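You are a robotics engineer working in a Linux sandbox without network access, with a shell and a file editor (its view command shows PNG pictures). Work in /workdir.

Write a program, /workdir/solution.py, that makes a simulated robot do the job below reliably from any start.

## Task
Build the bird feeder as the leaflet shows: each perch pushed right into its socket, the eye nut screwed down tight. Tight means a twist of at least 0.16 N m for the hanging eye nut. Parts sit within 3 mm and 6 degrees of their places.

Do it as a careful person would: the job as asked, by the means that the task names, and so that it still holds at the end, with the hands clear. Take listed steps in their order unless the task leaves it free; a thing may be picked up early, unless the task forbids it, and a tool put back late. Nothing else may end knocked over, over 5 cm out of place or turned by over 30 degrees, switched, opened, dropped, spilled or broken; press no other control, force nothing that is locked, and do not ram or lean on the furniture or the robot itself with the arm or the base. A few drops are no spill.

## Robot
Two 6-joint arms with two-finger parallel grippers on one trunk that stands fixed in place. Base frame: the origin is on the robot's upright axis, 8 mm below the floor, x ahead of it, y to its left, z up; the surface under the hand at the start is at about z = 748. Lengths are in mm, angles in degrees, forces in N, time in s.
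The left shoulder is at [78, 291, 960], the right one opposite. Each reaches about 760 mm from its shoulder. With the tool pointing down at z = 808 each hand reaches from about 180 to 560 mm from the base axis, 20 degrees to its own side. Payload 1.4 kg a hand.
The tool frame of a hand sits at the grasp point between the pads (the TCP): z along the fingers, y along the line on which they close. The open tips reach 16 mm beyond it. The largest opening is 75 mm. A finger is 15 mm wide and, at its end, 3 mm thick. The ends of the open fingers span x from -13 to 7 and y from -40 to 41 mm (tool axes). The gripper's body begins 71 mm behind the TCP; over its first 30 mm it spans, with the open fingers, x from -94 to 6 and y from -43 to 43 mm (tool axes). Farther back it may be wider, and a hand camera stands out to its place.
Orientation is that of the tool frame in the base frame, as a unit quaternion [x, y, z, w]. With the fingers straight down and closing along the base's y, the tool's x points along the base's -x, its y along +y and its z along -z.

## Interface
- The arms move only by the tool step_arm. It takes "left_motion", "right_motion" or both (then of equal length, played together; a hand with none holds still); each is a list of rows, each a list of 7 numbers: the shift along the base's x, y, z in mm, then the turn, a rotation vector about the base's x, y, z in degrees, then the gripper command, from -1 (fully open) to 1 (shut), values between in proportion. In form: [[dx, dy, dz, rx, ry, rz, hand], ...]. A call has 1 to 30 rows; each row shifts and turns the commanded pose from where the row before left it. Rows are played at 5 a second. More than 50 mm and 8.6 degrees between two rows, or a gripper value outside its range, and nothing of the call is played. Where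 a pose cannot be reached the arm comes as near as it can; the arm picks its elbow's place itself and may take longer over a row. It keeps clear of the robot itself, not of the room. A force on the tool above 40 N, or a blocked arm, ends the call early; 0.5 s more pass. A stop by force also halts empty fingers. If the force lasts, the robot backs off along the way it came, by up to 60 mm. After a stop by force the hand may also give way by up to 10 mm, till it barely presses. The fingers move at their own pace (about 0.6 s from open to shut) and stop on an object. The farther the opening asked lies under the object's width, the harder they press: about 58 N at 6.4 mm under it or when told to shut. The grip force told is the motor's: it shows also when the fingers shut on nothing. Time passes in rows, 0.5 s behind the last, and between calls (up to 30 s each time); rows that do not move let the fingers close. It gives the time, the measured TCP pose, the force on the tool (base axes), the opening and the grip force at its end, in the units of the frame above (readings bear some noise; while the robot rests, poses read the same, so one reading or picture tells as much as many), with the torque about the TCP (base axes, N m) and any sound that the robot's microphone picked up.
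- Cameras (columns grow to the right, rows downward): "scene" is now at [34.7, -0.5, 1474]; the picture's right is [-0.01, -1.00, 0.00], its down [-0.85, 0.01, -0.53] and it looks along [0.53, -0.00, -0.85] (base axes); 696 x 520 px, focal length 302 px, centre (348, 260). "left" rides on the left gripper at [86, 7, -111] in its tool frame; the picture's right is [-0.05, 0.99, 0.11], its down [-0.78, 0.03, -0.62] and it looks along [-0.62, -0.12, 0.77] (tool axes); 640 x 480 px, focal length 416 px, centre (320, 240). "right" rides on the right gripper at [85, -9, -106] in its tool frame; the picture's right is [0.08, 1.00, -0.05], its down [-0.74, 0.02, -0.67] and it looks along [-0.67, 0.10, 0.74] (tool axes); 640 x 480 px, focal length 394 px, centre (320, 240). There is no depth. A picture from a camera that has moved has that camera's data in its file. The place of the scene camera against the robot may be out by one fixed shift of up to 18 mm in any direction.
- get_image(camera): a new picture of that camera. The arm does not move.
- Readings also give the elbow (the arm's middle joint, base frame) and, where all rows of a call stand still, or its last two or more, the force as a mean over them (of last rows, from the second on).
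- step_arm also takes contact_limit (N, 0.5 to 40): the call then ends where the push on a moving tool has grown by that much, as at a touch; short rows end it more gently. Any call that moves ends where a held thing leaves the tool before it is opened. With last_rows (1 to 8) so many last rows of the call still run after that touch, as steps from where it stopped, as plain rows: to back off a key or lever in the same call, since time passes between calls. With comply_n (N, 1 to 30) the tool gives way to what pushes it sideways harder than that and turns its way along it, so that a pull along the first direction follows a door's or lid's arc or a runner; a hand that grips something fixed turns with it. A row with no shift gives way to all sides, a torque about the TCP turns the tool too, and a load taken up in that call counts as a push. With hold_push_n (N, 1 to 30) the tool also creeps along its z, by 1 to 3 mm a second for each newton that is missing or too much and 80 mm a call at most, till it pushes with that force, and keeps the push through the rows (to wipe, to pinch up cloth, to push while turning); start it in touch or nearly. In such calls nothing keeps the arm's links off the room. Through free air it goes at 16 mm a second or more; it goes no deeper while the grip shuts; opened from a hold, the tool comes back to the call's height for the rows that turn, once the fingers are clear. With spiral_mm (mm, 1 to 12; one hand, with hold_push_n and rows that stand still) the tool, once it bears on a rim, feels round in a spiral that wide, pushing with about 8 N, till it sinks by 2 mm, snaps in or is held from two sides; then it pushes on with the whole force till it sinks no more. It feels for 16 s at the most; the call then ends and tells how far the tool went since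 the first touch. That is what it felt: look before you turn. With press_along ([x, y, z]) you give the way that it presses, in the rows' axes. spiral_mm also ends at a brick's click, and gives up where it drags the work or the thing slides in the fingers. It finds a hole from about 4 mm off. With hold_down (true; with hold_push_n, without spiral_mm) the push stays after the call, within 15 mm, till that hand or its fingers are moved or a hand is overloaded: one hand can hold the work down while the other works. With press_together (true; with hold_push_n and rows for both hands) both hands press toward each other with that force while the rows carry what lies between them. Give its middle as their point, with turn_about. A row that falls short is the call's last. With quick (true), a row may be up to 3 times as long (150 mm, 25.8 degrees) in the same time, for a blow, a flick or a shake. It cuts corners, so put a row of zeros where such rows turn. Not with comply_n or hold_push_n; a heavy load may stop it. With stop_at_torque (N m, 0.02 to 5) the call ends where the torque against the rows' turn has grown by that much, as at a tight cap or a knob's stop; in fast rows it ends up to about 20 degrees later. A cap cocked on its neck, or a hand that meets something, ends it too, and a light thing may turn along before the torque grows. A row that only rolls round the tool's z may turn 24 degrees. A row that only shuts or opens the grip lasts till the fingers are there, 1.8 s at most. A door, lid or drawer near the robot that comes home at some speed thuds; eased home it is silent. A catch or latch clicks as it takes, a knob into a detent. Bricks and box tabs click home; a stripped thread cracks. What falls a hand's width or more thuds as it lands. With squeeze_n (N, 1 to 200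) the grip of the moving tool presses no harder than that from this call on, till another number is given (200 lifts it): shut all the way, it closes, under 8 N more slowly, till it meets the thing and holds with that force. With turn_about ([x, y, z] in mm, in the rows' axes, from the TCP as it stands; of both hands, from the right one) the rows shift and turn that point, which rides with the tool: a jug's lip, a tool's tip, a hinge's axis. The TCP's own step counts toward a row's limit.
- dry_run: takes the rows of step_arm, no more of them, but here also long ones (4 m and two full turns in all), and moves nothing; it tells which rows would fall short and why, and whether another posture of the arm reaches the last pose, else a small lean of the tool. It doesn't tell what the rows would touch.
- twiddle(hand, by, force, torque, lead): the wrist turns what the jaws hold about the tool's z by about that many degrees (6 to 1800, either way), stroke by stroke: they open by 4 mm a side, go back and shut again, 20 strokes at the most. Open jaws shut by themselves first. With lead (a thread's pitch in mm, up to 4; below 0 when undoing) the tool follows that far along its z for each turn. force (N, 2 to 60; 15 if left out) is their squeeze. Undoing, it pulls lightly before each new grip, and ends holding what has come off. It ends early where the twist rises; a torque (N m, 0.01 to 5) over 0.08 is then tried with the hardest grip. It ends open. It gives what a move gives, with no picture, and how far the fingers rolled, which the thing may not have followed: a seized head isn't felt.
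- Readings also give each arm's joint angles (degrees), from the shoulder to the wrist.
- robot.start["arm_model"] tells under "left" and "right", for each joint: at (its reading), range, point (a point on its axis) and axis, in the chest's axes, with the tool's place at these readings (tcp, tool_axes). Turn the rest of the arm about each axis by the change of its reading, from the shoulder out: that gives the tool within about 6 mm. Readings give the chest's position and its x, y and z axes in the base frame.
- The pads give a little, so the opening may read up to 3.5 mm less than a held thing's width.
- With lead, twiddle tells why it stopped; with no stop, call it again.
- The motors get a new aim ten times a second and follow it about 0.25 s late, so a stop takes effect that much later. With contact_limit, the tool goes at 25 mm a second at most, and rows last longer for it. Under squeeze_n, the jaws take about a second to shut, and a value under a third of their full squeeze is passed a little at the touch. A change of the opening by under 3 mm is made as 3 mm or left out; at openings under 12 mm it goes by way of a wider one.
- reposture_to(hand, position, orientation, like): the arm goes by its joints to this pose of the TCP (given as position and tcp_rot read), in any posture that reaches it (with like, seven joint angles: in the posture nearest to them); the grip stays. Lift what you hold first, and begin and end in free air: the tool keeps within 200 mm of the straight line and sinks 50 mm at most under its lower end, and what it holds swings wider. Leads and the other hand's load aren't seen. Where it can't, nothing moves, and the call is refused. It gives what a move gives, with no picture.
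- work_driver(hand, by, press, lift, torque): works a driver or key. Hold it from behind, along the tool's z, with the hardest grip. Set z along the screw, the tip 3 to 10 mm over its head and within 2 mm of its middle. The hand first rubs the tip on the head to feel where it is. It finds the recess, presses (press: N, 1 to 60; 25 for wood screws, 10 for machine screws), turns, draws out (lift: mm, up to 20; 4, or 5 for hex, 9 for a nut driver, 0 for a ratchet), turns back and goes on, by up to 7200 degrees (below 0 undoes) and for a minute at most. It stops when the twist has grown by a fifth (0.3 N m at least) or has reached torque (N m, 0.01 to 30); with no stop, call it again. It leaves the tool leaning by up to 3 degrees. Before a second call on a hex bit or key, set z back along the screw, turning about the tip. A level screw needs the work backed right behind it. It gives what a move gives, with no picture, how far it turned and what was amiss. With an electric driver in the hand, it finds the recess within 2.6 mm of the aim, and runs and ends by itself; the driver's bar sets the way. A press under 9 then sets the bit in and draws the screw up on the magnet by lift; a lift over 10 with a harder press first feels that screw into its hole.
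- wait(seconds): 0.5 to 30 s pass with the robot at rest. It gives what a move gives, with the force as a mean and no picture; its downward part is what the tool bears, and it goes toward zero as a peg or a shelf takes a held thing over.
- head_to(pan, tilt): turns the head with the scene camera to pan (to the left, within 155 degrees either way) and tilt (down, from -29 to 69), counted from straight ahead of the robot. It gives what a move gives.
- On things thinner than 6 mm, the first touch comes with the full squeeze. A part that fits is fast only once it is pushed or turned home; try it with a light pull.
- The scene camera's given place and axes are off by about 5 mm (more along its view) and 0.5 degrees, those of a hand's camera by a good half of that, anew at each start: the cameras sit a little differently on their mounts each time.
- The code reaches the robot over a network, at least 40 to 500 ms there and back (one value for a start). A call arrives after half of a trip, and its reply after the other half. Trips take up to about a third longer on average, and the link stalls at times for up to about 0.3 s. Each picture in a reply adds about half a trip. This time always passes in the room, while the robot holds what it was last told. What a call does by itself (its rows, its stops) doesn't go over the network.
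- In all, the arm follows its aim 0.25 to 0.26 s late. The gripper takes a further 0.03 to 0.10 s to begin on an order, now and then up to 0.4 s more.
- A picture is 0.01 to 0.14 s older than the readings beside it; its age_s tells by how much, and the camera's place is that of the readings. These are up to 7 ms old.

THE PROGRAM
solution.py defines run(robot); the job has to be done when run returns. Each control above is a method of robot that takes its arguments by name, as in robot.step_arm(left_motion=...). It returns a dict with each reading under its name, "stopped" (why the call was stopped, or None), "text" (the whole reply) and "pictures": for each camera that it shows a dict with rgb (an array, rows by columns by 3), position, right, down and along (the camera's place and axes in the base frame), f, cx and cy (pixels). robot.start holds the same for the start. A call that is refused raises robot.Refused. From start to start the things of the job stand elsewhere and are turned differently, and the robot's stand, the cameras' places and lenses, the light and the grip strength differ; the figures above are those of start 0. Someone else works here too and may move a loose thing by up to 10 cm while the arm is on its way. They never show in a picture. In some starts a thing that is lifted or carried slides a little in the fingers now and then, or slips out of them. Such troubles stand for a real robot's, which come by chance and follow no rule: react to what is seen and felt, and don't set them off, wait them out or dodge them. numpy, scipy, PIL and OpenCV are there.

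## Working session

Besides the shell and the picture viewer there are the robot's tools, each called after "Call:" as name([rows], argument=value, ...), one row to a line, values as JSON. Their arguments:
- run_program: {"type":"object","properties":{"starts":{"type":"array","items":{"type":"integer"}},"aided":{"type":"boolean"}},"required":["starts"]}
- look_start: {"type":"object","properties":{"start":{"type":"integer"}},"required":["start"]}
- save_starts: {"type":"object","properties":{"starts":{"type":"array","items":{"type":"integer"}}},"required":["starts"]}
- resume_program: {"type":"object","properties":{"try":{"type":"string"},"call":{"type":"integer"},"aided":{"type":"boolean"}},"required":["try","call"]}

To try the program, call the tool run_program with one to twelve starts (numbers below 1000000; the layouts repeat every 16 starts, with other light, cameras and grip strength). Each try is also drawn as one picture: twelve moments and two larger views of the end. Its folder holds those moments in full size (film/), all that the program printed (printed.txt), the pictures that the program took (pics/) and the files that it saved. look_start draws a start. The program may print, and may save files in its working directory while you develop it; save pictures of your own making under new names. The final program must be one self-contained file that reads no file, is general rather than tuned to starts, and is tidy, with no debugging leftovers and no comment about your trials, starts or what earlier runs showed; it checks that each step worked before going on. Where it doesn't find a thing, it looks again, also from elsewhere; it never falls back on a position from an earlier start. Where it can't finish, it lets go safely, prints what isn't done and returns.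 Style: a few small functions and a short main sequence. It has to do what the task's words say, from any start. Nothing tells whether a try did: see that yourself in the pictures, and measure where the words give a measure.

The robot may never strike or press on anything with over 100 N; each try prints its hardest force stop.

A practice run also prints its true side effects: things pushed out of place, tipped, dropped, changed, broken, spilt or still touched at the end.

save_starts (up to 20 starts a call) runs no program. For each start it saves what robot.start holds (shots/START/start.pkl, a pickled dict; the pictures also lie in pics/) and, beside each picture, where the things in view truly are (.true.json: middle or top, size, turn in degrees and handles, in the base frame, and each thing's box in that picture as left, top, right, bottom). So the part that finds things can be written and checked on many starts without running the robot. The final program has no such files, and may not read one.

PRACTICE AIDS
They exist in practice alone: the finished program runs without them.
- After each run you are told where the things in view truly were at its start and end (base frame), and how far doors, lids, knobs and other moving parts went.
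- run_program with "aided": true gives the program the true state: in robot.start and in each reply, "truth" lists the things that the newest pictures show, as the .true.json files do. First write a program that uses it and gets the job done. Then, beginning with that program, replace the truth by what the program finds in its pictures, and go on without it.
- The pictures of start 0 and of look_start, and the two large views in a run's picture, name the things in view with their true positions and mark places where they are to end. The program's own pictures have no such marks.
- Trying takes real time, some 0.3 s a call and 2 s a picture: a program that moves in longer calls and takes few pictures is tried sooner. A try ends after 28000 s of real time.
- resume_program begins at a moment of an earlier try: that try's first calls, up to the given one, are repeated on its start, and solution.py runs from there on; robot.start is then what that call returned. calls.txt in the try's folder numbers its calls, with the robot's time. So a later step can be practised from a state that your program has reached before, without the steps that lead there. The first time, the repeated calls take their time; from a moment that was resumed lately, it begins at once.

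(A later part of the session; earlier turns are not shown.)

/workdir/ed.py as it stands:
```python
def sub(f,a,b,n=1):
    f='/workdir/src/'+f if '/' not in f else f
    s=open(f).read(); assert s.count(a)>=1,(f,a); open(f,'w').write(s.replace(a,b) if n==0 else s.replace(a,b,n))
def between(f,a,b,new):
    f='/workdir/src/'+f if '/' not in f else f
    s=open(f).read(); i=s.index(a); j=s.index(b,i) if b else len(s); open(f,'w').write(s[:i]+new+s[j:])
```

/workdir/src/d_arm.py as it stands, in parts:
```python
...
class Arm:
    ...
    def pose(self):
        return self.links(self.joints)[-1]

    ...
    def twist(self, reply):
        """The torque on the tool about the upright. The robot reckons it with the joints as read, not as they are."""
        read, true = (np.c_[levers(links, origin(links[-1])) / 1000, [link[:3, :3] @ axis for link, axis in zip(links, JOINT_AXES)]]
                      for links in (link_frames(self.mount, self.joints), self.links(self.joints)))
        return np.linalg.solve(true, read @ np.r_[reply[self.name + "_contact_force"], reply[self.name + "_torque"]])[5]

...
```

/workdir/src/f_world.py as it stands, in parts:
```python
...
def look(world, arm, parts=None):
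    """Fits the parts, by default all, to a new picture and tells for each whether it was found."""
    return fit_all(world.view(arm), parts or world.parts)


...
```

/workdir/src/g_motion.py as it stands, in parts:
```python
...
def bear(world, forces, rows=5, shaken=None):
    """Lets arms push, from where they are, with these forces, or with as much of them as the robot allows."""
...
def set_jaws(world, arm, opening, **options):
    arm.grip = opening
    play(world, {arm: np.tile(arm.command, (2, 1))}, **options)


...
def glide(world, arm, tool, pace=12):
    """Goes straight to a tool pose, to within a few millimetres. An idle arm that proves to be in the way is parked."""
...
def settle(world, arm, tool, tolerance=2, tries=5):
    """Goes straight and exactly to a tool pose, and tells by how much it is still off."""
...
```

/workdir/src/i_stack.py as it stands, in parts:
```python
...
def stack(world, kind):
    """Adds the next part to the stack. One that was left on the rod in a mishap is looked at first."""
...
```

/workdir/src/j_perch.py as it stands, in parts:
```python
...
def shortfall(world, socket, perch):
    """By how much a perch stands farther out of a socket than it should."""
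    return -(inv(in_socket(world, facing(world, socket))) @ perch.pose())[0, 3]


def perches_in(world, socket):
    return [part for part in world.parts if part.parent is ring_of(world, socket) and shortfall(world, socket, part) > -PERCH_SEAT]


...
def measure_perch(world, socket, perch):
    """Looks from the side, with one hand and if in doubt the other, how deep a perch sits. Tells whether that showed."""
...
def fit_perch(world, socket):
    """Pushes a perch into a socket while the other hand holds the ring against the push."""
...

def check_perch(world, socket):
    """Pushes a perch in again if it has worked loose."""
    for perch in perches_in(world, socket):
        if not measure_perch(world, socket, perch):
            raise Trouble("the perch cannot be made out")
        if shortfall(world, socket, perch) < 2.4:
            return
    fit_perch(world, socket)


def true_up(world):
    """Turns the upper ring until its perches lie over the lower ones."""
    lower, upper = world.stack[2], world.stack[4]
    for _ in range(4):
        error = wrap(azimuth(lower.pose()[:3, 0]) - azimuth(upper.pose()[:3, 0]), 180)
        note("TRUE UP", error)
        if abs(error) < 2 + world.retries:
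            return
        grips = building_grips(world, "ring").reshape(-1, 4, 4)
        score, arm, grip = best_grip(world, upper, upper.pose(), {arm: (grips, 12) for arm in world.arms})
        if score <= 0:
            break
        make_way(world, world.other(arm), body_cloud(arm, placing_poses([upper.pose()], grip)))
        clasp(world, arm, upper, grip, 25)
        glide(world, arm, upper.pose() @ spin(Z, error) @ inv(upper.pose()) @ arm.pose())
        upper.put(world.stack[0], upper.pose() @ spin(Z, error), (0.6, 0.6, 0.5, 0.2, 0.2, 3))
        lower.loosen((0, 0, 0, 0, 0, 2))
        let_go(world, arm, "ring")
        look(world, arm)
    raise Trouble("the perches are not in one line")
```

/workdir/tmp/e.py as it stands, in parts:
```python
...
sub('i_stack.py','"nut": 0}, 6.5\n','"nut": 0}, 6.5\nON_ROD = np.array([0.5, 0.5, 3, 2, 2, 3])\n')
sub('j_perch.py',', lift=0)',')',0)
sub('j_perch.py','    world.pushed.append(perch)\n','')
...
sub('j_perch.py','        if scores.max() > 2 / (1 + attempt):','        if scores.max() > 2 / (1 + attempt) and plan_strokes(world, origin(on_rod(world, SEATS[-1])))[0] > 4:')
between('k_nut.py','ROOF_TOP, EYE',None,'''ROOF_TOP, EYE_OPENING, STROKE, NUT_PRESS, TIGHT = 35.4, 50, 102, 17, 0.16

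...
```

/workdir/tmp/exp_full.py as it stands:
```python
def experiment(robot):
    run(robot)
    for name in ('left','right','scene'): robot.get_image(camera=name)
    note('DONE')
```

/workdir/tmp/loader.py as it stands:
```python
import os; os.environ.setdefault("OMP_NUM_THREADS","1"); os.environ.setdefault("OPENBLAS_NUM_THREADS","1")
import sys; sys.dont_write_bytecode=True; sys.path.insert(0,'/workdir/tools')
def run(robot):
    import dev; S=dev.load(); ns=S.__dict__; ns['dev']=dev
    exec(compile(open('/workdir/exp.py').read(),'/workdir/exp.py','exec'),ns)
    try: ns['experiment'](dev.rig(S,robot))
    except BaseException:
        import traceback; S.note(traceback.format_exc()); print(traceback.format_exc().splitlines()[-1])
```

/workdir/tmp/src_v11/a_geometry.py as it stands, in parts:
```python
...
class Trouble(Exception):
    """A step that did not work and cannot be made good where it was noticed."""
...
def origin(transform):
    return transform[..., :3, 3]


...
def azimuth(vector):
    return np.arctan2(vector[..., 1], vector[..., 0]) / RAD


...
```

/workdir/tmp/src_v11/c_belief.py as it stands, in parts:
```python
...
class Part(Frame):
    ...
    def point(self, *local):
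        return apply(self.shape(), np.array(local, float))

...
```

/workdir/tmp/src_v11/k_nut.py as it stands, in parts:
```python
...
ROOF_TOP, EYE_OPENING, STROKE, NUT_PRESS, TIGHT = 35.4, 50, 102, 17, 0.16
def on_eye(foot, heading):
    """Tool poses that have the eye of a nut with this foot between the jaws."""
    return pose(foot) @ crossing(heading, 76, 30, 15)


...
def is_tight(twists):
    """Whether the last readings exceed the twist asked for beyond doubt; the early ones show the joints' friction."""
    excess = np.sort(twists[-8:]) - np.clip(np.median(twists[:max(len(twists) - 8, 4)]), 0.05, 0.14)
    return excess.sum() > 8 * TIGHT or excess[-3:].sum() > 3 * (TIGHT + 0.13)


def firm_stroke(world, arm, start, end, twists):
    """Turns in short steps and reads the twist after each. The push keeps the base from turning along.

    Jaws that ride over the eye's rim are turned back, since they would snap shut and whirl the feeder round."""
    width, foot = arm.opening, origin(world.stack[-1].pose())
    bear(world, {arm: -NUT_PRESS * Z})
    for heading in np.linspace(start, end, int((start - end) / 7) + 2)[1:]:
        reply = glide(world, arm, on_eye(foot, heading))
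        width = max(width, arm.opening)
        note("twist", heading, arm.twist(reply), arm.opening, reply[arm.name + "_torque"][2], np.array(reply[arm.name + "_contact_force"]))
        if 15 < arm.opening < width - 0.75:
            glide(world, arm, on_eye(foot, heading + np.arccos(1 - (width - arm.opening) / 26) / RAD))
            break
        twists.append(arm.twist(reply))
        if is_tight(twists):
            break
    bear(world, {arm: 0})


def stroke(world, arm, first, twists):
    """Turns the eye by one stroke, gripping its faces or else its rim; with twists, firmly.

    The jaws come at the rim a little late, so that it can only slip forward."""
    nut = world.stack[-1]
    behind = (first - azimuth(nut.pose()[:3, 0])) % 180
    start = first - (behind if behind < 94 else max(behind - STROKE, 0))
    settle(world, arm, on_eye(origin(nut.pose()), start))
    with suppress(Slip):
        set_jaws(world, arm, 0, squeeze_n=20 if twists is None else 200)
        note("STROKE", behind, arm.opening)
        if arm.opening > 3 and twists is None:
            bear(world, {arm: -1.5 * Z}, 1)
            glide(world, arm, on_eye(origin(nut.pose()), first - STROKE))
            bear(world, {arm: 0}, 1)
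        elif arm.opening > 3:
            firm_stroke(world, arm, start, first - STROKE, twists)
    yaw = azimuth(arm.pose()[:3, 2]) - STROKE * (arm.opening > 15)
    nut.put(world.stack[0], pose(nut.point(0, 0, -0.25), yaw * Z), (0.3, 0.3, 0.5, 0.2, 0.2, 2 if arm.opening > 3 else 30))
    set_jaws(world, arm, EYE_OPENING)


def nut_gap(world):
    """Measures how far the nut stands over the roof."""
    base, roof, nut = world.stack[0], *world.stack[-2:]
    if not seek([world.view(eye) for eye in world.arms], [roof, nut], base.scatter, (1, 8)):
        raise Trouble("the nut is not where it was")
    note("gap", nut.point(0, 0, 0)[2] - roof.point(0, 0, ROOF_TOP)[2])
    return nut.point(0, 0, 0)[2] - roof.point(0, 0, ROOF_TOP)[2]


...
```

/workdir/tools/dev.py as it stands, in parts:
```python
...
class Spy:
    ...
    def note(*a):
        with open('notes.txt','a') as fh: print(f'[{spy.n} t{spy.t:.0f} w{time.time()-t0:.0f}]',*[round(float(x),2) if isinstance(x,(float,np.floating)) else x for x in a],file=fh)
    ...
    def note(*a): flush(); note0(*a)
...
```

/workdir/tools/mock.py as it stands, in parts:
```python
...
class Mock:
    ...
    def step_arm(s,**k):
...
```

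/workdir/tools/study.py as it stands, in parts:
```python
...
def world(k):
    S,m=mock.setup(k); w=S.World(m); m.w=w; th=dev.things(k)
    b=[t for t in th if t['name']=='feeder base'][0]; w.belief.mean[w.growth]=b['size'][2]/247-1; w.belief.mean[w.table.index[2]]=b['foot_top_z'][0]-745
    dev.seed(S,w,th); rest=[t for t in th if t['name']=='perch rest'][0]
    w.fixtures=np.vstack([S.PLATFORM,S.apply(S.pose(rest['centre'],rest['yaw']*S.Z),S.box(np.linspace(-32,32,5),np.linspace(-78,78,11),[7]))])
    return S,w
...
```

```bash
cd /workdir && cat tmp/exp_nut.py; cat tools/dev.py; sed -n 150,215p src/h_handling.py; grep -n -i "squeeze\|stroke\|nut" tools/mock.py | head -40
```

```text
def experiment(robot):
    world,_=dev.restore(robot,'/workdir/runs/041_start75/ck_eye_nut.pkl')
    for name, step, *arguments in STEPS[16:]:
        note("STEP", name)
        mishap = insist(world, step, *arguments)
        if mishap: print('gave up',name,mishap); break
    withdraw(world)
    for name in ('left','right','scene'): robot.get_image(camera=name)
    note('DONE')
"""development loader: executes src/*.py into one module 'sol' (picklable)"""
import sys,glob,types,pickle,os
def source(upto='z'):
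    return ''.join(open(f).read() for f in sorted(glob.glob('/workdir/src/[a-z]_*.py')) if os.path.basename(f)[0]<=upto)
def load():
    m=types.ModuleType('sol'); sys.modules['sol']=m; m.trace=m.trace_trial=m.trace_all=m.trace_step=lambda *a:None; m.note=lambda *a,**k:None
    for f in sorted(glob.glob('/workdir/src/[a-z]_*.py')): exec(compile(open(f).read(),f,'exec'),m.__dict__)
    return m
KIND={'feeder base':'base','seed cone':'cone','port ring':'ring','seed tube':'tube','tube lid':'lid','rain roof':'roof','wooden perch':'perch','hanging eye nut':'nut'}
ORDER=['base','roof','ring','lid','cone','tube','nut','perch']
def things(start):
    import json; seen={}
    for c in('scene','left','right'):
        for t in json.load(open(f'/workdir/shots/{start}/pics/000_{c}.true.json'))['things']: seen[t['name'],tuple(t['centre'])]=t
    return list(seen.values())
def seed(S,w,th,noise=0,sig=3):
    import numpy as np
    base=[t for t in th if t['name']=='feeder base'][0]; s=base['size'][2]/247; z0=base['foot_top_z'][0]; dz=w.level-z0
    for k in ORDER:
        for t in th:
            if KIND.get(t['name'])!=k: continue
            c=np.array(t['centre'],float)+[*w.rng.normal(size=2)*noise,dz]; sp=[sig,sig,.05,.02,.02,0]
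            T=S.pose([*c[:2],w.level],(0,0,t['yaw']))
            if k=='ring': sp[5]=5
            if k=='perch': T=S.pose(c,(0,0,t['yaw'])); sp=[sig,sig,1.5,0,.5,4]
            if k=='nut': T=S.pose(c,(0,0,t['yaw']))@S.spin(S.X,106)@S.slide(S.Z,-22*s); sp=[sig,1,sig,3,6,3]
            w.parts.append(S.Part(w,k,T,sp))
def overlay(S,view,part,rows,im=None,k=2):
    import cv2,numpy as np
    if im is None:
        im=view.rgb.copy(); e=cv2.morphologyEx(np.isfinite(view.robot_depth).astype(np.uint8),cv2.MORPH_GRADIENT,np.ones((2,2),np.uint8)); im[e>0]=(255,128,0)
        im=cv2.resize(im,None,fx=k,fy=k,interpolation=cv2.INTER_CUBIC)
    if part is not None and len(rows):
        px,n,_=view.outline(part,rows); d,_,t=view.match(part,rows,2)
        for u,a,b in zip(px,d,t): cv2.circle(im,tuple(np.rint((u+.5)*k-.5).astype(int)),1,(0,255,255) if abs(a)<1 and b>.3 else (255,0,255),-1)
    return im
def dots(view,px,ok,im=None,k=2):
    import cv2,numpy as np
    if im is None: im=overlay(None,view,None,[])
    for u,a in zip(px,ok): cv2.circle(im,tuple(np.rint((u+.5)*k-.5).astype(int)),1,(0,255,255) if a else (255,0,255),-1)
    return im
class Spy:
    """wraps the robot: numbers calls, logs replies"""
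    def __init__(s,robot,n0=0): s.r=robot; s.start=robot.start; s.Refused=robot.Refused; s.n=n0; s.last=robot.start; s.t=0; s.truth={}; s.w0=__import__("time").time(); s.cap=6000
    def __getattr__(s,name):
        def f(**k):
            import time
            if time.time()-s.w0>s.cap: raise KeyboardInterrupt('dev cap')
            r=getattr(s.r,name)(**k); s.n+=1
            if 'left_position' in r: s.last=r; s.t=r.get('t',0)
            s.any=r
            with open('log.pkl','ab') as fh: pickle.dump((s.n,name,k,{a:(b if a!='pictures' else {c:{x:y for x,y in p.items() if x!='rgb'} for c,p in b.items()}) for a,b in r.items()}),fh)
            return r
        return f
def rig(S,robot,draw=True):
    import numpy as np,cv2,time
    np.set_printoptions(suppress=True,linewidth=200,precision=2)
    spy=Spy(robot); t0=time.time()
    def note(*a):
        with open('notes.txt','a') as fh: print(f'[{spy.n} t{spy.t:.0f} w{time.time()-t0:.0f}]',*[round(float(x),2) if isinstance(x,(float,np.floating)) else x for x in a],file=fh)
    cur={}; note0=note
    def flush():
        for v,c in list(cur.items()):
            del cur[v]; note0(f'  look{v.n}',v.name,' '.join(c['txt']))
            if draw:
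                im=None
                for part,(px,ok) in c['rows'].items(): im=dots(v,px,ok,im)
                if im is not None: cv2.imwrite(f'o{v.n:04d}.jpg',im[...,::-1],[1,85])
    def note(*a): flush(); note0(*a)
    last={}
    def trace(view,part,rows,share,sur):
        if part.kind=='hand': return note0('HAND',share,sur,part.belief.mean[part.camera.index])
        px,n,_=view.outline(part,rows); d,_,t=view.match(part,rows,2); last.setdefault((view.n,part),[]).append((share,sur,px,(abs(d)<1)&(t>.3)))
    def trace_all(view,shares,count):
        c=cur.setdefault(view,dict(txt=[],rows={}))
        for part,s in shares.items():
            L=last.get((view.n,part))
            if s is None or not L: continue
            share,sur,px,ok=min(L,key=lambda e:abs(e[0]-s)) if s else max(L,key=lambda e:e[0])
            c['txt'].append(f'{part.kind}:{share:.2f}/{sur:.0f}'.replace(':0.',':.')+'!'*(not s)); c['rows'][part]=px,ok
        for k in [k for k in last if k[0]<view.n-3]: del last[k]
    S.trace_all=trace_all; S.trace_step=lambda w,name:checkpoint(w,name.replace(' ','_'))
    view0=S.World.view
    def view(w,arm=None):
        v=view0(w,arm); v.n,v.name=spy.n,arm.name if arm else 'scene'
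        if draw:
            import zlib; w.robot=None
            with open('views.pkl','ab') as fh: pickle.dump((v.n,v.name,zlib.compress(pickle.dumps(w),1)),fh)
            w.robot=spy
        return v
    S.note,S.trace,S.World.view=note,trace,view
    return spy
def checkpoint(w,name,**extra):
    spy=w.robot; w.robot=None
    with open(f'ck_{name}.pkl','wb') as fh: pickle.dump((w,spy.n,extra),fh)
    w.robot=spy; sys.modules['sol'].note('CHECKPOINT',name,'call',spy.n)
def restore(spy,path):
    w,n,extra=pickle.load(open(path,'rb')); w.robot=spy; spy.n=n
    for a in w.arms:
        if not hasattr(a,'lag'): a.lag=sys.modules['sol'].Lag()
    return w,extra
def topdown(S,w,ghost=(),k=.45):
    """top view: x up, y left"""
    import cv2,numpy as np
    im=np.full((int(950*k),int(1500*k),3),255,np.uint8); f=lambda p:np.c_[(750-p[:,1])*k,(950-p[:,0])*k].astype(np.int32)
    for q in f(w.fixtures): cv2.circle(im,tuple(q),1,(150,150,150),-1)
    col=dict(base=(0,100,0),roof=(0,170,0),ring=(0,60,0),lid=(0,0,220),cone=(0,200,220),tube=(220,180,120),nut=(0,120,200),perch=(40,70,140))
    for p in w.parts: cv2.fillConvexPoly(im,cv2.convexHull(f(p.cloud())),col[p.kind])
    for a,q,c in [(a,a.joints,(0,0,0)) for a in w.arms]+[(a,q,(255,0,255)) for a,q in ghost]:
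        for h,fr in a.pieces(q,a.opening): cv2.polylines(im,[cv2.convexHull(f(S.apply(fr,h.corners)))],True,c,1)
    return im
    if (fit_all(view, parts)[part] or 0) < 0.72 and part in world.loose():
        world.belief.restore(before)
        share = seek([view], [part], lambda doubt: part.scatter(doubt, doubt), (1, 9))
        if share < 0.55 + 0.14 * (part.kind == "perch") / (1 + world.retries):
            world.lose(part)
            detect(view, part, 1.8)
            glide(world, arm, raised(arm.pose(), 30))
            raise Trouble(f"the {part.kind} is not where it was")


def clasp(world, arm, part, grip, squeeze):
    """Shuts the jaws on a part; grip is the tool's pose in the part's frame."""
    arm.grip, loose = HOLDS[part.kind].opening, part in world.loose()
    travel(world, arm, arm.solve(backed(part.pose() @ grip, 70))[0])
    if loose and part.kind == "perch":
        part.lay(part.pose(), 2)
    elif loose:
        part.scatter(2, 4)
    confirm(world, arm, part, world.parts)
    settle(world, arm, poised(part.kind, part.pose() @ grip), 3)
    confirm(world, arm, part, [part])
    reached = settle(world, arm, part.pose() @ grip) < 4.5
    if reached:
        on_table = apply(arm.pose(), FINGER[0].corners)[:, 2].min() < world.level + 3
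        if on_table:
            bear(world, {arm: -2 * Z}, 2)
        set_jaws(world, arm, 0, squeeze_n=squeeze)
        if on_table:
            bear(world, {arm: 0}, 2)
    note("grip", part.kind, arm.opening, difference(part.pose() @ grip, arm.pose()))
    if not reached or arm.opening < HOLDS[part.kind].width * world.scale - 4:
        let_go(world, arm, part.kind)
        if loose or reached and part not in world.stack:
            world.lose(part)
        raise Trouble(f"the jaws missed the {part.kind}")


def let_go(world, arm, kind):
    arm.lag.carry(0)
    bear(world, {arm: 0}, 3)
    set_jaws(world, arm, HOLDS[kind].opening)
    glide(world, arm, backed(arm.pose(), 70))


def grasp(world, arm, part, grip):
    """Takes hold of a part in order to move it."""
    tool = part.pose() @ grip
    make_way(world, world.other(arm), body_cloud(arm, [tool, backed(tool, 70), raised(tool, 45)]))
    clasp(world, arm, part, grip, 40 if part.kind == "perch" else 25)
    part.put(arm, part.pose(), IN_HAND)
    arm.load = part
    arm.lag.carry(HOLDS[part.kind].weight)
    centre_load(arm)


def lift(world, arm):
    """Draws the load out of a socket, up off the rod, or just clear of the table."""
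    offset = origin(arm.load.pose()) - world.stack[0].point(0, 0, ROD_TOP + 25)
    if arm.load.kind == "perch" and norm(offset[:2]) < 95 and origin(arm.load.pose())[2] > world.level + 12:
        glide(world, arm, slide(unit(offset * (1, 1, 0)), 100 - norm(offset[:2])) @ arm.pose(), 4)
    if offset[2] < 0:
        glide(world, arm, raised(arm.pose(), -offset[2] if norm(offset[:2]) < 25 else 45))


def centre_load(arm):
    """Tells the belief that jaws which shut across their load keep its axis in the plane midway between them."""
17:        return dict(base=6,perch=7,nut=19,cone=14,ring=57,tube=57,lid=17,roof=22)[p.kind]*s.w.scale if len(s.w.stack)<9 else 6
```

```bash
cd /workdir && export OMP_NUM_THREADS=1 PYTHONPATH=$PYTHONPATH:/workdir && python - <<'E'
from ed import *
between('k_nut.py','def firm_stroke','def nut_gap','''def firm_stroke(world, arm, start, end, twists):
    """Turns in short steps and reads the twist after each. The push keeps the base from turning along.

    It ends as soon as the jaws slip on the eye's rim, and tells whether they have left the eye behind."""
    set_jaws(world, arm, 0, squeeze_n=200)
    width, foot = arm.opening, origin(world.stack[-1].pose())
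    bear(world, {arm: -NUT_PRESS * Z})
    for heading in np.linspace(start, end, int((start - end) / 7) + 2)[1:]:
        reply = glide(world, arm, on_eye(foot, heading))
        width = max(width, arm.opening)
        note("twist", heading, arm.twist(reply), arm.opening, reply[arm.name + "_torque"][2], np.array(reply[arm.name + "_contact_force"]))
        if 15 < arm.opening < width - 0.75:
            return start - heading > 15 and max(twists[-3:]) > TIGHT + 0.1
        twists.append(arm.twist(reply))
        if is_tight(twists):
            break
    if arm.opening < 15:
        bear(world, {arm: 0})
    return False


def stroke(world, arm, first, twists):
    """Turns the eye by one stroke, gripping its faces or else its rim; with twists, firmly.

    The jaws come at the rim a little late, so that it can only slip forward. They shut gently, since an eye
    that stands askew between them would whirl the feeder round."""
    nut, left_behind = world.stack[-1], False
    behind = (first - azimuth(nut.pose()[:3, 0])) % 180
    start = first - (behind if behind < 94 else max(behind - STROKE, 0))
    settle(world, arm, on_eye(origin(nut.pose()), start))
    with suppress(Slip):
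        set_jaws(world, arm, 0, squeeze_n=20 if twists is None else 7)
        note("STROKE", behind, arm.opening)
        if arm.opening > 3 and twists is None:
            bear(world, {arm: -1.5 * Z}, 1)
            glide(world, arm, on_eye(origin(nut.pose()), first - STROKE))
            bear(world, {arm: 0}, 1)
        elif 3 < arm.opening < 12 or arm.opening > 28 * world.scale:
            left_behind = firm_stroke(world, arm, start, first - STROKE, twists)
    skew = np.arccos(np.clip((arm.opening / world.scale - 6) / 24, 0, 0.98)) / RAD
    yaw = azimuth(arm.pose()[:3, 2]) - 90 + (skew if left_behind else -skew)
    nut.put(world.stack[0], pose(nut.point(0, 0, -0.25), yaw * Z), (0.3, 0.3, 0.5, 0.2, 0.2, 3 if arm.opening > 3 else 30))
    arm.grip = EYE_OPENING
    bear(world, {arm: 0}, 2)


''')
between('j_perch.py','def check_perch','def true_up','''def check_perch(world, socket):
    """Pushes a perch in again if it has worked loose, or if it still cannot be made out after more looks."""
    for perch in perches_in(world, socket):
        seen = measure_perch(world, socket, perch)
        if not seen and world.retries < 2:
            raise Trouble("the perch cannot be made out")
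        if seen and shortfall(world, socket, perch) < 1.9 + 0.3 * world.retries:
            return
    fit_perch(world, socket)


''')
E
sed -n 1,20p ed.py; sed -n 215,356p src/h_handling.py; cat src/m_survey.py
```

```text
def sub(f,a,b,n=1):
    f='/workdir/src/'+f if '/' not in f else f
    s=open(f).read(); assert s.count(a)>=1,(f,a); open(f,'w').write(s.replace(a,b) if n==0 else s.replace(a,b,n))
def between(f,a,b,new):
    f='/workdir/src/'+f if '/' not in f else f
    s=open(f).read(); i=s.index(a); j=s.index(b,i) if b else len(s); open(f,'w').write(s[:i]+new+s[j:])
    """Tells the belief that jaws which shut across their load keep its axis in the plane midway between them."""
    local, axis = arm.load.local(), X if arm.load.kind == "perch" else Z
    points = np.outer(origin(inv(local)) @ axis + np.array([-30, 30]), axis)
    jacobian = np.zeros((2, len(arm.belief.mean)))
    jacobian[:, arm.load.index] = np.c_[[local[1, :3]] * 2, np.cross(points, local[1, :3]) * RAD]
    if abs(local[1, :3] @ axis) < 0.7:
        arm.belief.observe(jacobian, -apply(local, points)[:, 1], (1, 1))


def release(world, arm, place, parent=None, spread=None):
    """Lets go of the load, which is then at about this place, on another part or on the table."""
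    part, arm.load = arm.load, None
    if parent:
        part.put(parent, place, spread)
    else:
        part.lay(place, 3)
    let_go(world, arm, part.kind)


def set_down(world, arm, place, gap=0):
    """Puts the load down on the table, letting go of it at a place that is this gap above it."""
    make_way(world, world.other(arm), body_cloud(arm, [carrying(arm, place), backed(carrying(arm, place), 70)]))
    travel(world, arm, arm.solve(carrying(arm, raised(place, 45)))[0])
    look(world, arm)
    glide(world, arm, carrying(arm, raised(place, -2)), 5)
    release(world, arm, raised(place, -gap))
    look(world, arm)


def relay(world, part, rating):
    """Carries a part to the place on the table that rating likes best."""
    for stretch in (0, 1, 1.3):
        grips = carrying_grips(world, part, stretch)
        scores = {arm: taking_ease(world, arm, part, part.pose(), grips) for arm in world.arms}
        easiest = np.max(list(scores.values()))
        if easiest > 0:
            break
    takers = {arm: (grips[score > 0], 12 * score[score > 0] / easiest) for arm, score in scores.items()}
    plans = []
    for place in free_places(world, part, 400):
        score, arm, grip = best_grip(world, part, place, takers)
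        if score > 0:
            plans.append((min(score, rating(place)) * (1 + 2 * (place[2, 2] > 0.7)), arm, grip, place))
        if sum(plan[0] > 6 for plan in plans) > 8:
            break
    score, arm, grip, place = max(plans, key=lambda plan: plan[0], default=[0] * 4)
    if score <= 0:
        raise Trouble(f"there is no way to shift the {part.kind}")
    note("RELAY", part.kind, score, arm.name, origin(place), azimuth(place[:3, 0]), len(plans))
    grasp(world, arm, part, grip)
    lift(world, arm)
    set_down(world, arm, place)


def fetch(world, part, wanted):
    """Gets a part into a hand by one of the wanted grips, by way of another place if need be."""
    for _ in range(3):
        score, arm, grip = best_grip(world, part, part.pose(), wanted)
        if score > 0:
            note("FETCH", part.kind, score, arm.name, azimuth((part.pose() @ grip)[:3, 2]), np.arccos(-grip[2, 2]) / RAD)
            grasp(world, arm, part, grip)
            lift(world, arm)
            return arm, grip
        relay(world, part, lambda place: best_grip(world, part, place, wanted)[0])
    raise Trouble(f"the {part.kind} cannot be taken the right way")


def follow_slip(views, perch):
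    """Tries all the ways in which a perch can have slid and swung between the jaws against both pictures at once."""
    local = perch.local()
    pinch = pose(10 * Z, -azimuth(local[[0, 2], 0]) * Y)
    slips = box(np.linspace(-20, 20, 35), [0], np.linspace(-10, 10, 29), [0], np.linspace(-20, 20, 31), [0])
    steps = slips @ adjoint(inv(local) @ pinch).T / np.repeat((1, RAD), 3)
    scores = sum(view.support(perch, steps) for view in views) - 0.035 * np.log1p(slips ** 2 @ (0.1, 0, 0.4, 0, 0.2, 0))
    if scores.max() > scores[len(scores) // 2] + 0.1:
        perch.belief.mean[perch.index] += steps[scores.argmax()]
        perch.loosen(IN_HAND * min(norm(slips[scores.argmax()]) / 4, 1.5))
    note("slip", slips[scores.argmax(), ::2], scores.max(), scores[len(scores) // 2])


def watch(world, arm):
    """Looks with both hands at the feeder, and at the load, which may have slid."""

    def unsettle(doubt):
        arm.load.loosen(doubt * IN_HAND)
        centre_load(arm)

    views = [world.view(eye) for eye in (arm, world.other(arm))]
    if not seek_stack(world, views):
        raise Trouble("the feeder is not where it was")
    if arm.load.kind == "perch":
        follow_slip(views, arm.load)
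        seek(views[::-1], [arm.load], unsettle, [0.3])
    else:
        seek(views, [arm.load], unsettle, (0.3, 2, 5))
    note("watch", world.belief.mean[arm.load.index])


def line_up(world, arm, place, lead, way):
    """Brings the load to 5 mm short of place(), until its lead point is seen to lie on the line along way."""
    for attempt in range(6):
        if settle(world, arm, carrying(arm, slide(way, -5) @ place()), 1.3) > 7:
            raise Trouble(f"the {arm.name} hand is held back")
        watch(world, arm)
        miss = apply(place(), lead) - apply(arm.load.pose(), lead)
        note("line up", miss)
        if norm(np.cross(miss, way)) < 1.2 + 0.3 * attempt:
            break


def enter(world, arm, place, lead, way, proof=0):
    """Feels the load, lead point first, into an opening that it meets at place(), and as a proof so much deeper."""

    def advance():
        return apply(arm.load.pose(), lead) - apply(place(), lead)

    for _ in range(5):
        line_up(world, arm, place, lead, way)
        settle(world, arm, carrying(arm, slide(way, 2.5) @ place()), tries=1)
        note("thrust", advance() @ way)
        for radius in (2, 4):
            bear(world, {arm: 2 * way}, 3)
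            note("pressed", advance() @ way)
            if advance() @ way < 4:
                stir(world, arm, way, radius)
            bear(world, {arm: 0}, 2)
            note("entered", advance() @ way, advance())
            if advance() @ way > 3.3:
                watch(world, arm)
                if norm(np.cross(advance(), way)) > 7:
                    break
                if proof:
                    glide(world, arm, carrying(arm, slide(way, 7 + proof) @ place()), 4)
                    note("proof", advance() @ way)
                if advance() @ way > 2.5 + proof:
                    return
        glide(world, arm, slide(way, -6 - advance() @ way) @ arm.pose(), 4)
        world.stack[0].scatter(0.5)
        watch(world, arm)
    raise Trouble(f"the {arm.load.kind} does not go in")


# ---------------------------------------------------------------- looking round

LOOKOUTS = [(-28, 370), (-35, 220), (5, 370), (10, 220), (35, 220)]


def scan(world, arm, standard):
    """Checks the known parts in a new picture and searches it for the missing ones."""
    view = world.view(arm)
    if world.stack:
        seek_stack(world, [view], (0, 12, 50))
    for perch in world.loose("perch"):
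        perch.loosen((8, 0, 0.3, 0, 0.3, 0))
    shares = fit_all(view, world.parts)
    patches = Scan(view)
    for part in world.loose():
        presence = patches.presence(part)
        if presence is not None and shares[part] is not None and (presence < 0.15 or shares[part] < 0.6 - 0.1 * (presence > 0.5)):
            note("LOST", part.kind, presence, shares[part], origin(part.pose()))
            world.lose(part)
    for part in sorted(world.missing, key=lambda part: KIT.index(part.kind)):
        detect(view, part, standard)


def survey(world, thorough):
    """Looks with the head, then with the hands from above: everywhere, or until nothing is missing."""
    for standard in (1.85, 1.65, 1.45):
        for arm in world.arms:
            hover(world, arm)
        for pan in (0, 28, -28):
            world.call("head_to", pan=pan, tilt=56)
            scan(world, None, standard)
        for arm in world.arms:
            for lookout in LOOKOUTS:
                if thorough or world.missing:
                    hover(world, arm, *lookout)
                    scan(world, arm, standard)
            hover(world, arm)
        if not world.missing:
            return
        thorough = False
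    raise Trouble(f"a {world.missing[0].kind} is nowhere to be seen")


def map_room(world):
    """Takes the space among the parts as free table, and fences off what lies beyond it and the perches' rest."""
    centres = np.array([origin(part.pose())[:2] for part in world.parts], np.float32)
    world.area = ConvexHull(centres).equations
    frame = pose(world.level * Z, wrap(azimuth(world.grain) + 90, 180) * Z)
    spread = apply(inv(frame), scenery(world)[:-len(world.fixtures)])
    (near, right, _), (far, left, _) = spread.min(0) - (0, 250, 0), spread.max(0) + (60, 250, 0)
    heights = np.arange(0, 241, 40)
    fence = np.vstack([box([far], np.arange(right, left, 30), heights), box(np.arange(near, far, 30), (right, left), heights)])
    perches = np.array([perch.pose() for perch in world.loose("perch")])
    yaws = azimuth(perches[:, :3, 0])
    rest = pose(np.r_[origin(perches).mean(0)[:2], world.level], (yaws[0] + np.median(wrap(yaws - yaws[0], 180))) * Z)
    world.rest = rest @ slide(X, np.median(origin(inv(rest) @ perches)[:, 0]))
    rails = box((-30, -24, 24, 30), np.arange(-78, 79, 4), [15.5])
    world.fixtures = np.vstack([PLATFORM, apply(frame, fence), apply(world.rest, rails)])
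    world.stack = world.loose("base")
    note("ROOM", azimuth(frame[:3, 0]), world.scale, world.level)
```

```bash
cd /workdir && export OMP_NUM_THREADS=1 PYTHONPATH=$PYTHONPATH:/workdir && python - <<'E'
from ed import *
sub('j_perch.py','if not seen and world.retries < 2:','if not seen and not world.retries:')
sub('j_perch.py','1.9 + 0.3 * world.retries','1.9 + 0.2 * world.retries')
sub('j_perch.py','or if it still cannot be made out after more looks.','or if it cannot be made out at a second look.')
E
cat > exp.py <<'E'
def experiment(robot):
    for sq in (7,8,10,20):
        robot.step_arm(right_motion=[[0]*6+[-1/3]]*2, squeeze_n=200)
        r=robot.step_arm(right_motion=[[0]*6+[-1/3]]*2); t=r['t']
        r=robot.step_arm(right_motion=[[0]*6+[1]]*2, squeeze_n=sq); print(sq, r['t']-t, r['right_grip_width'])
        t=r['t']; r=robot.step_arm(right_motion=[[0.3]+[0]*5+[-1/3]]*2); print(' open', r['t']-t, r['right_grip_width'])
        t=r['t']; r=robot.step_arm(right_motion=[[0.3]+[0]*5+[1]], squeeze_n=sq); print(' part', r['t']-t, r['right_grip_width'])
E
cmp solution.py tmp/loader.py
```

```text
(no output)
```

Call:
run_program(starts=[0])

```text
start 0: the program ran to its end; ended at 45 s after 20 calls; force stops 0; side effects: none; picture: runs/046_start0/film.png
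truly, at the start (base frame, mm): feeder base middle [489.0, 36.0, 872.0], turned -95.0 degrees; seed cone middle [506.0, 286.0, 766.0], turned -88.0 degrees; port ring middle [655.0, 134.0, 777.0], turned 169.0 degrees; wooden perch middle [252.0, -49.0, 765.0], turned 51.0 degrees; wooden perch middle [282.0, -73.0, 765.0], turned 56.0 degrees; seed tube middle [401.0, 169.0, 773.0], turned -105.0 degrees; port ring middle [740.0, 235.0, 777.0], turned 173.0 degrees; wooden perch middle [311.0, -97.0, 765.0], turned 56.0 degrees; wooden perch middle [341.0, -120.0, 765.0], turned -129.0 degrees; seed tube middle [605.0, 255.0, 773.0], turned -61.0 degrees; tube lid middle [260.0, -266.0, 760.0], turned -158.0 degrees; rain roof middle [444.0, -171.0, 766.0], turned -118.0 degrees; hanging eye nut middle [365.0, -301.0, 756.0], turned 71.0 degrees; perch rest middle [297.0, -85.0, 756.0], turned -129.0 degrees
truly, at the end (base frame, mm): feeder base middle [489.0, 36.0, 872.0], turned -95.0 degrees; seed cone middle [506.0, 286.0, 766.0], turned -88.0 degrees; port ring middle [655.0, 134.0, 777.0], turned 169.0 degrees; wooden perch middle [252.0, -49.0, 765.0], turned 51.0 degrees; wooden perch middle [282.0, -73.0, 765.0], turned 56.0 degrees; seed tube middle [401.0, 169.0, 773.0], turned -105.0 degrees; port ring middle [740.0, 235.0, 777.0], turned 173.0 degrees; wooden perch middle [311.0, -97.0, 765.0], turned 56.0 degrees; wooden perch middle [341.0, -120.0, 765.0], turned -129.0 degrees; seed tube middle [605.0, 255.0, 773.0], turned -61.0 degrees; tube lid middle [260.0, -266.0, 760.0], turned -158.0 degrees; rain roof middle [444.0, -171.0, 766.0], turned -118.0 degrees; hanging eye nut middle [365.0, -301.0, 756.0], turned 71.0 degrees; perch rest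 middle [297.0, -85.0, 756.0], turned -129.0 degrees
7 3.8000000000000003 0.0
 open 1.3999999999999995 49.8
 part 3.6000000000000005 0.0
8 3.8000000000000007 0.0
 open 1.1999999999999993 49.8
 part 3.6000000000000014 0.0
10 3.8000000000000007 0.0
 open 1.5 50.0
 part 3.599999999999998 0.0
20 3.8000000000000043 0.0
 open 1.3999999999999986 50.3
 part 3.6000000000000014 0.0
```

```bash
cd /workdir && export OMP_NUM_THREADS=1 PYTHONPATH=$PYTHONPATH:/workdir && cp tmp/exp_full.py exp.py && cat tools/mall.sh && time tools/mall.sh 0 1 2 3 4 5 6 7 2>&1 | tail -12; grep TROUBLE tmp/mock/*/notes.txt | cut -c1-200 | head
```

```text
#!/bin/bash
# runs the mock on the given starts and prints one line each
export OMP_NUM_THREADS=1 OPENBLAS_NUM_THREADS=1
cd /workdir; echo "$@" | tr ' ' '\n' | xargs -P2 -I{} sh -c 'python tools/mock.py {} > tmp/mock_{}.txt 2>&1'
for k in "$@"; do f=tmp/mock/$k/notes.txt
echo "$k: $(grep LINE $f | tail -1 | cut -d' ' -f5- | tr -s ' ') R:$(grep RELAY $f | cut -d' ' -f5 | tr '\n' ' ')$(grep -c DRAG $f) $(grep -E 'STEP|DONE' $f | tail -1) $(tail -1 tmp/mock_$k.txt | cut -c1-80)"; rm tmp/mock_$k.txt; done
0: 80 [0 0 0 0 0 0 1 0 5 3 4 0 0 2 0 0 0 0] R:nut 0 [589 t1122 w19] DONE 
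1: 100 [0 0 0 1 0 0 0 4 7 6 7 7 4 2 0 0 0 0] R:nut 0 [582 t1117 w20] DONE 
2: 80 [0 0 1 0 0 0 0 2 3 0 0 0 0 2 0 0 0 0] R:nut 0 [580 t1089 w15] DONE 
3: 100 [0 0 0 0 0 0 0 4 4 4 5 5 2 0 0 0 0 0] R:nut 0 [591 t1109 w16] DONE 
4: 140 [0 0 0 0 0 0 0 0 0 0 1 0 0 0 3 2 0 0] R:nut 0 [570 t1040 w15] DONE 
5: 100 [1 0 0 0 0 1 2 3 2 1 4 4 0 0 0 0 2 0] R:nut 0 [593 t1111 w18] DONE 
6: 100 [1 0 1 0 0 0 0 5 5 6 7 6 5 2 0 0 0 0] R:nut 0 [582 t1092 w18] DONE 
7: 70 [0 0 0 0 0 0 3 5 0 0 1 0 0 0 0 0 0 0] R:nut 0 [586 t1119 w14] DONE 
real	1m8.871s
user	2m13.265s
sys	0m2.756s
```

```bash
cd /workdir && export OMP_NUM_THREADS=1 PYTHONPATH=$PYTHONPATH:/workdir && tools/mall.sh 8 9 10 11 12 13 14 15 2>&1 | tail -12; grep TROUBLE tmp/mock/*/notes.txt | cut -c1-200 | head; df -h /workdir | tail -1
```

```text
8: 80 [0 0 0 0 0 1 4 5 6 5 1 3 0 0 2 0 1 0] R:tube nut 0 [608 t1160 w16] DONE 
9: 90 [0 0 0 0 0 0 2 2 4 5 0 0 0 0 0 0 0 0] R:ring ring tube 0 [608 t1130 w18] DONE 
10: 80 [0 0 0 0 0 0 0 0 3 2 1 0 2 2 0 0 0 0] R:nut 0 [584 t1101 w17] DONE 
11: 110 [0 0 0 0 0 0 0 2 0 0 3 4 1 0 0 0 0 0] R:0 [566 t1049 w12] DONE 
12: 60 [1 0 0 0 0 2 3 2 1 0 1 0 0 0 0 0 0 1] R:0 [576 t1096 w17] DONE 
13: 100 [0 0 0 0 0 0 3 5 5 5 5 5 3 0 0 0 0 0] R:0 [561 t1038 w16] DONE 
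14: 110 [0 0 0 0 0 0 0 0 0 3 0 4 2 2 0 0 0 0] R:nut 0 [577 t1073 w16] DONE 
15: 120 [0 0 1 0 1 0 0 0 0 2 0 2 2 0 0 0 0 0] R:nut 1 [591 t1105 w16] DONE 
/dev/vda        252G   15G   67G  18% /
```

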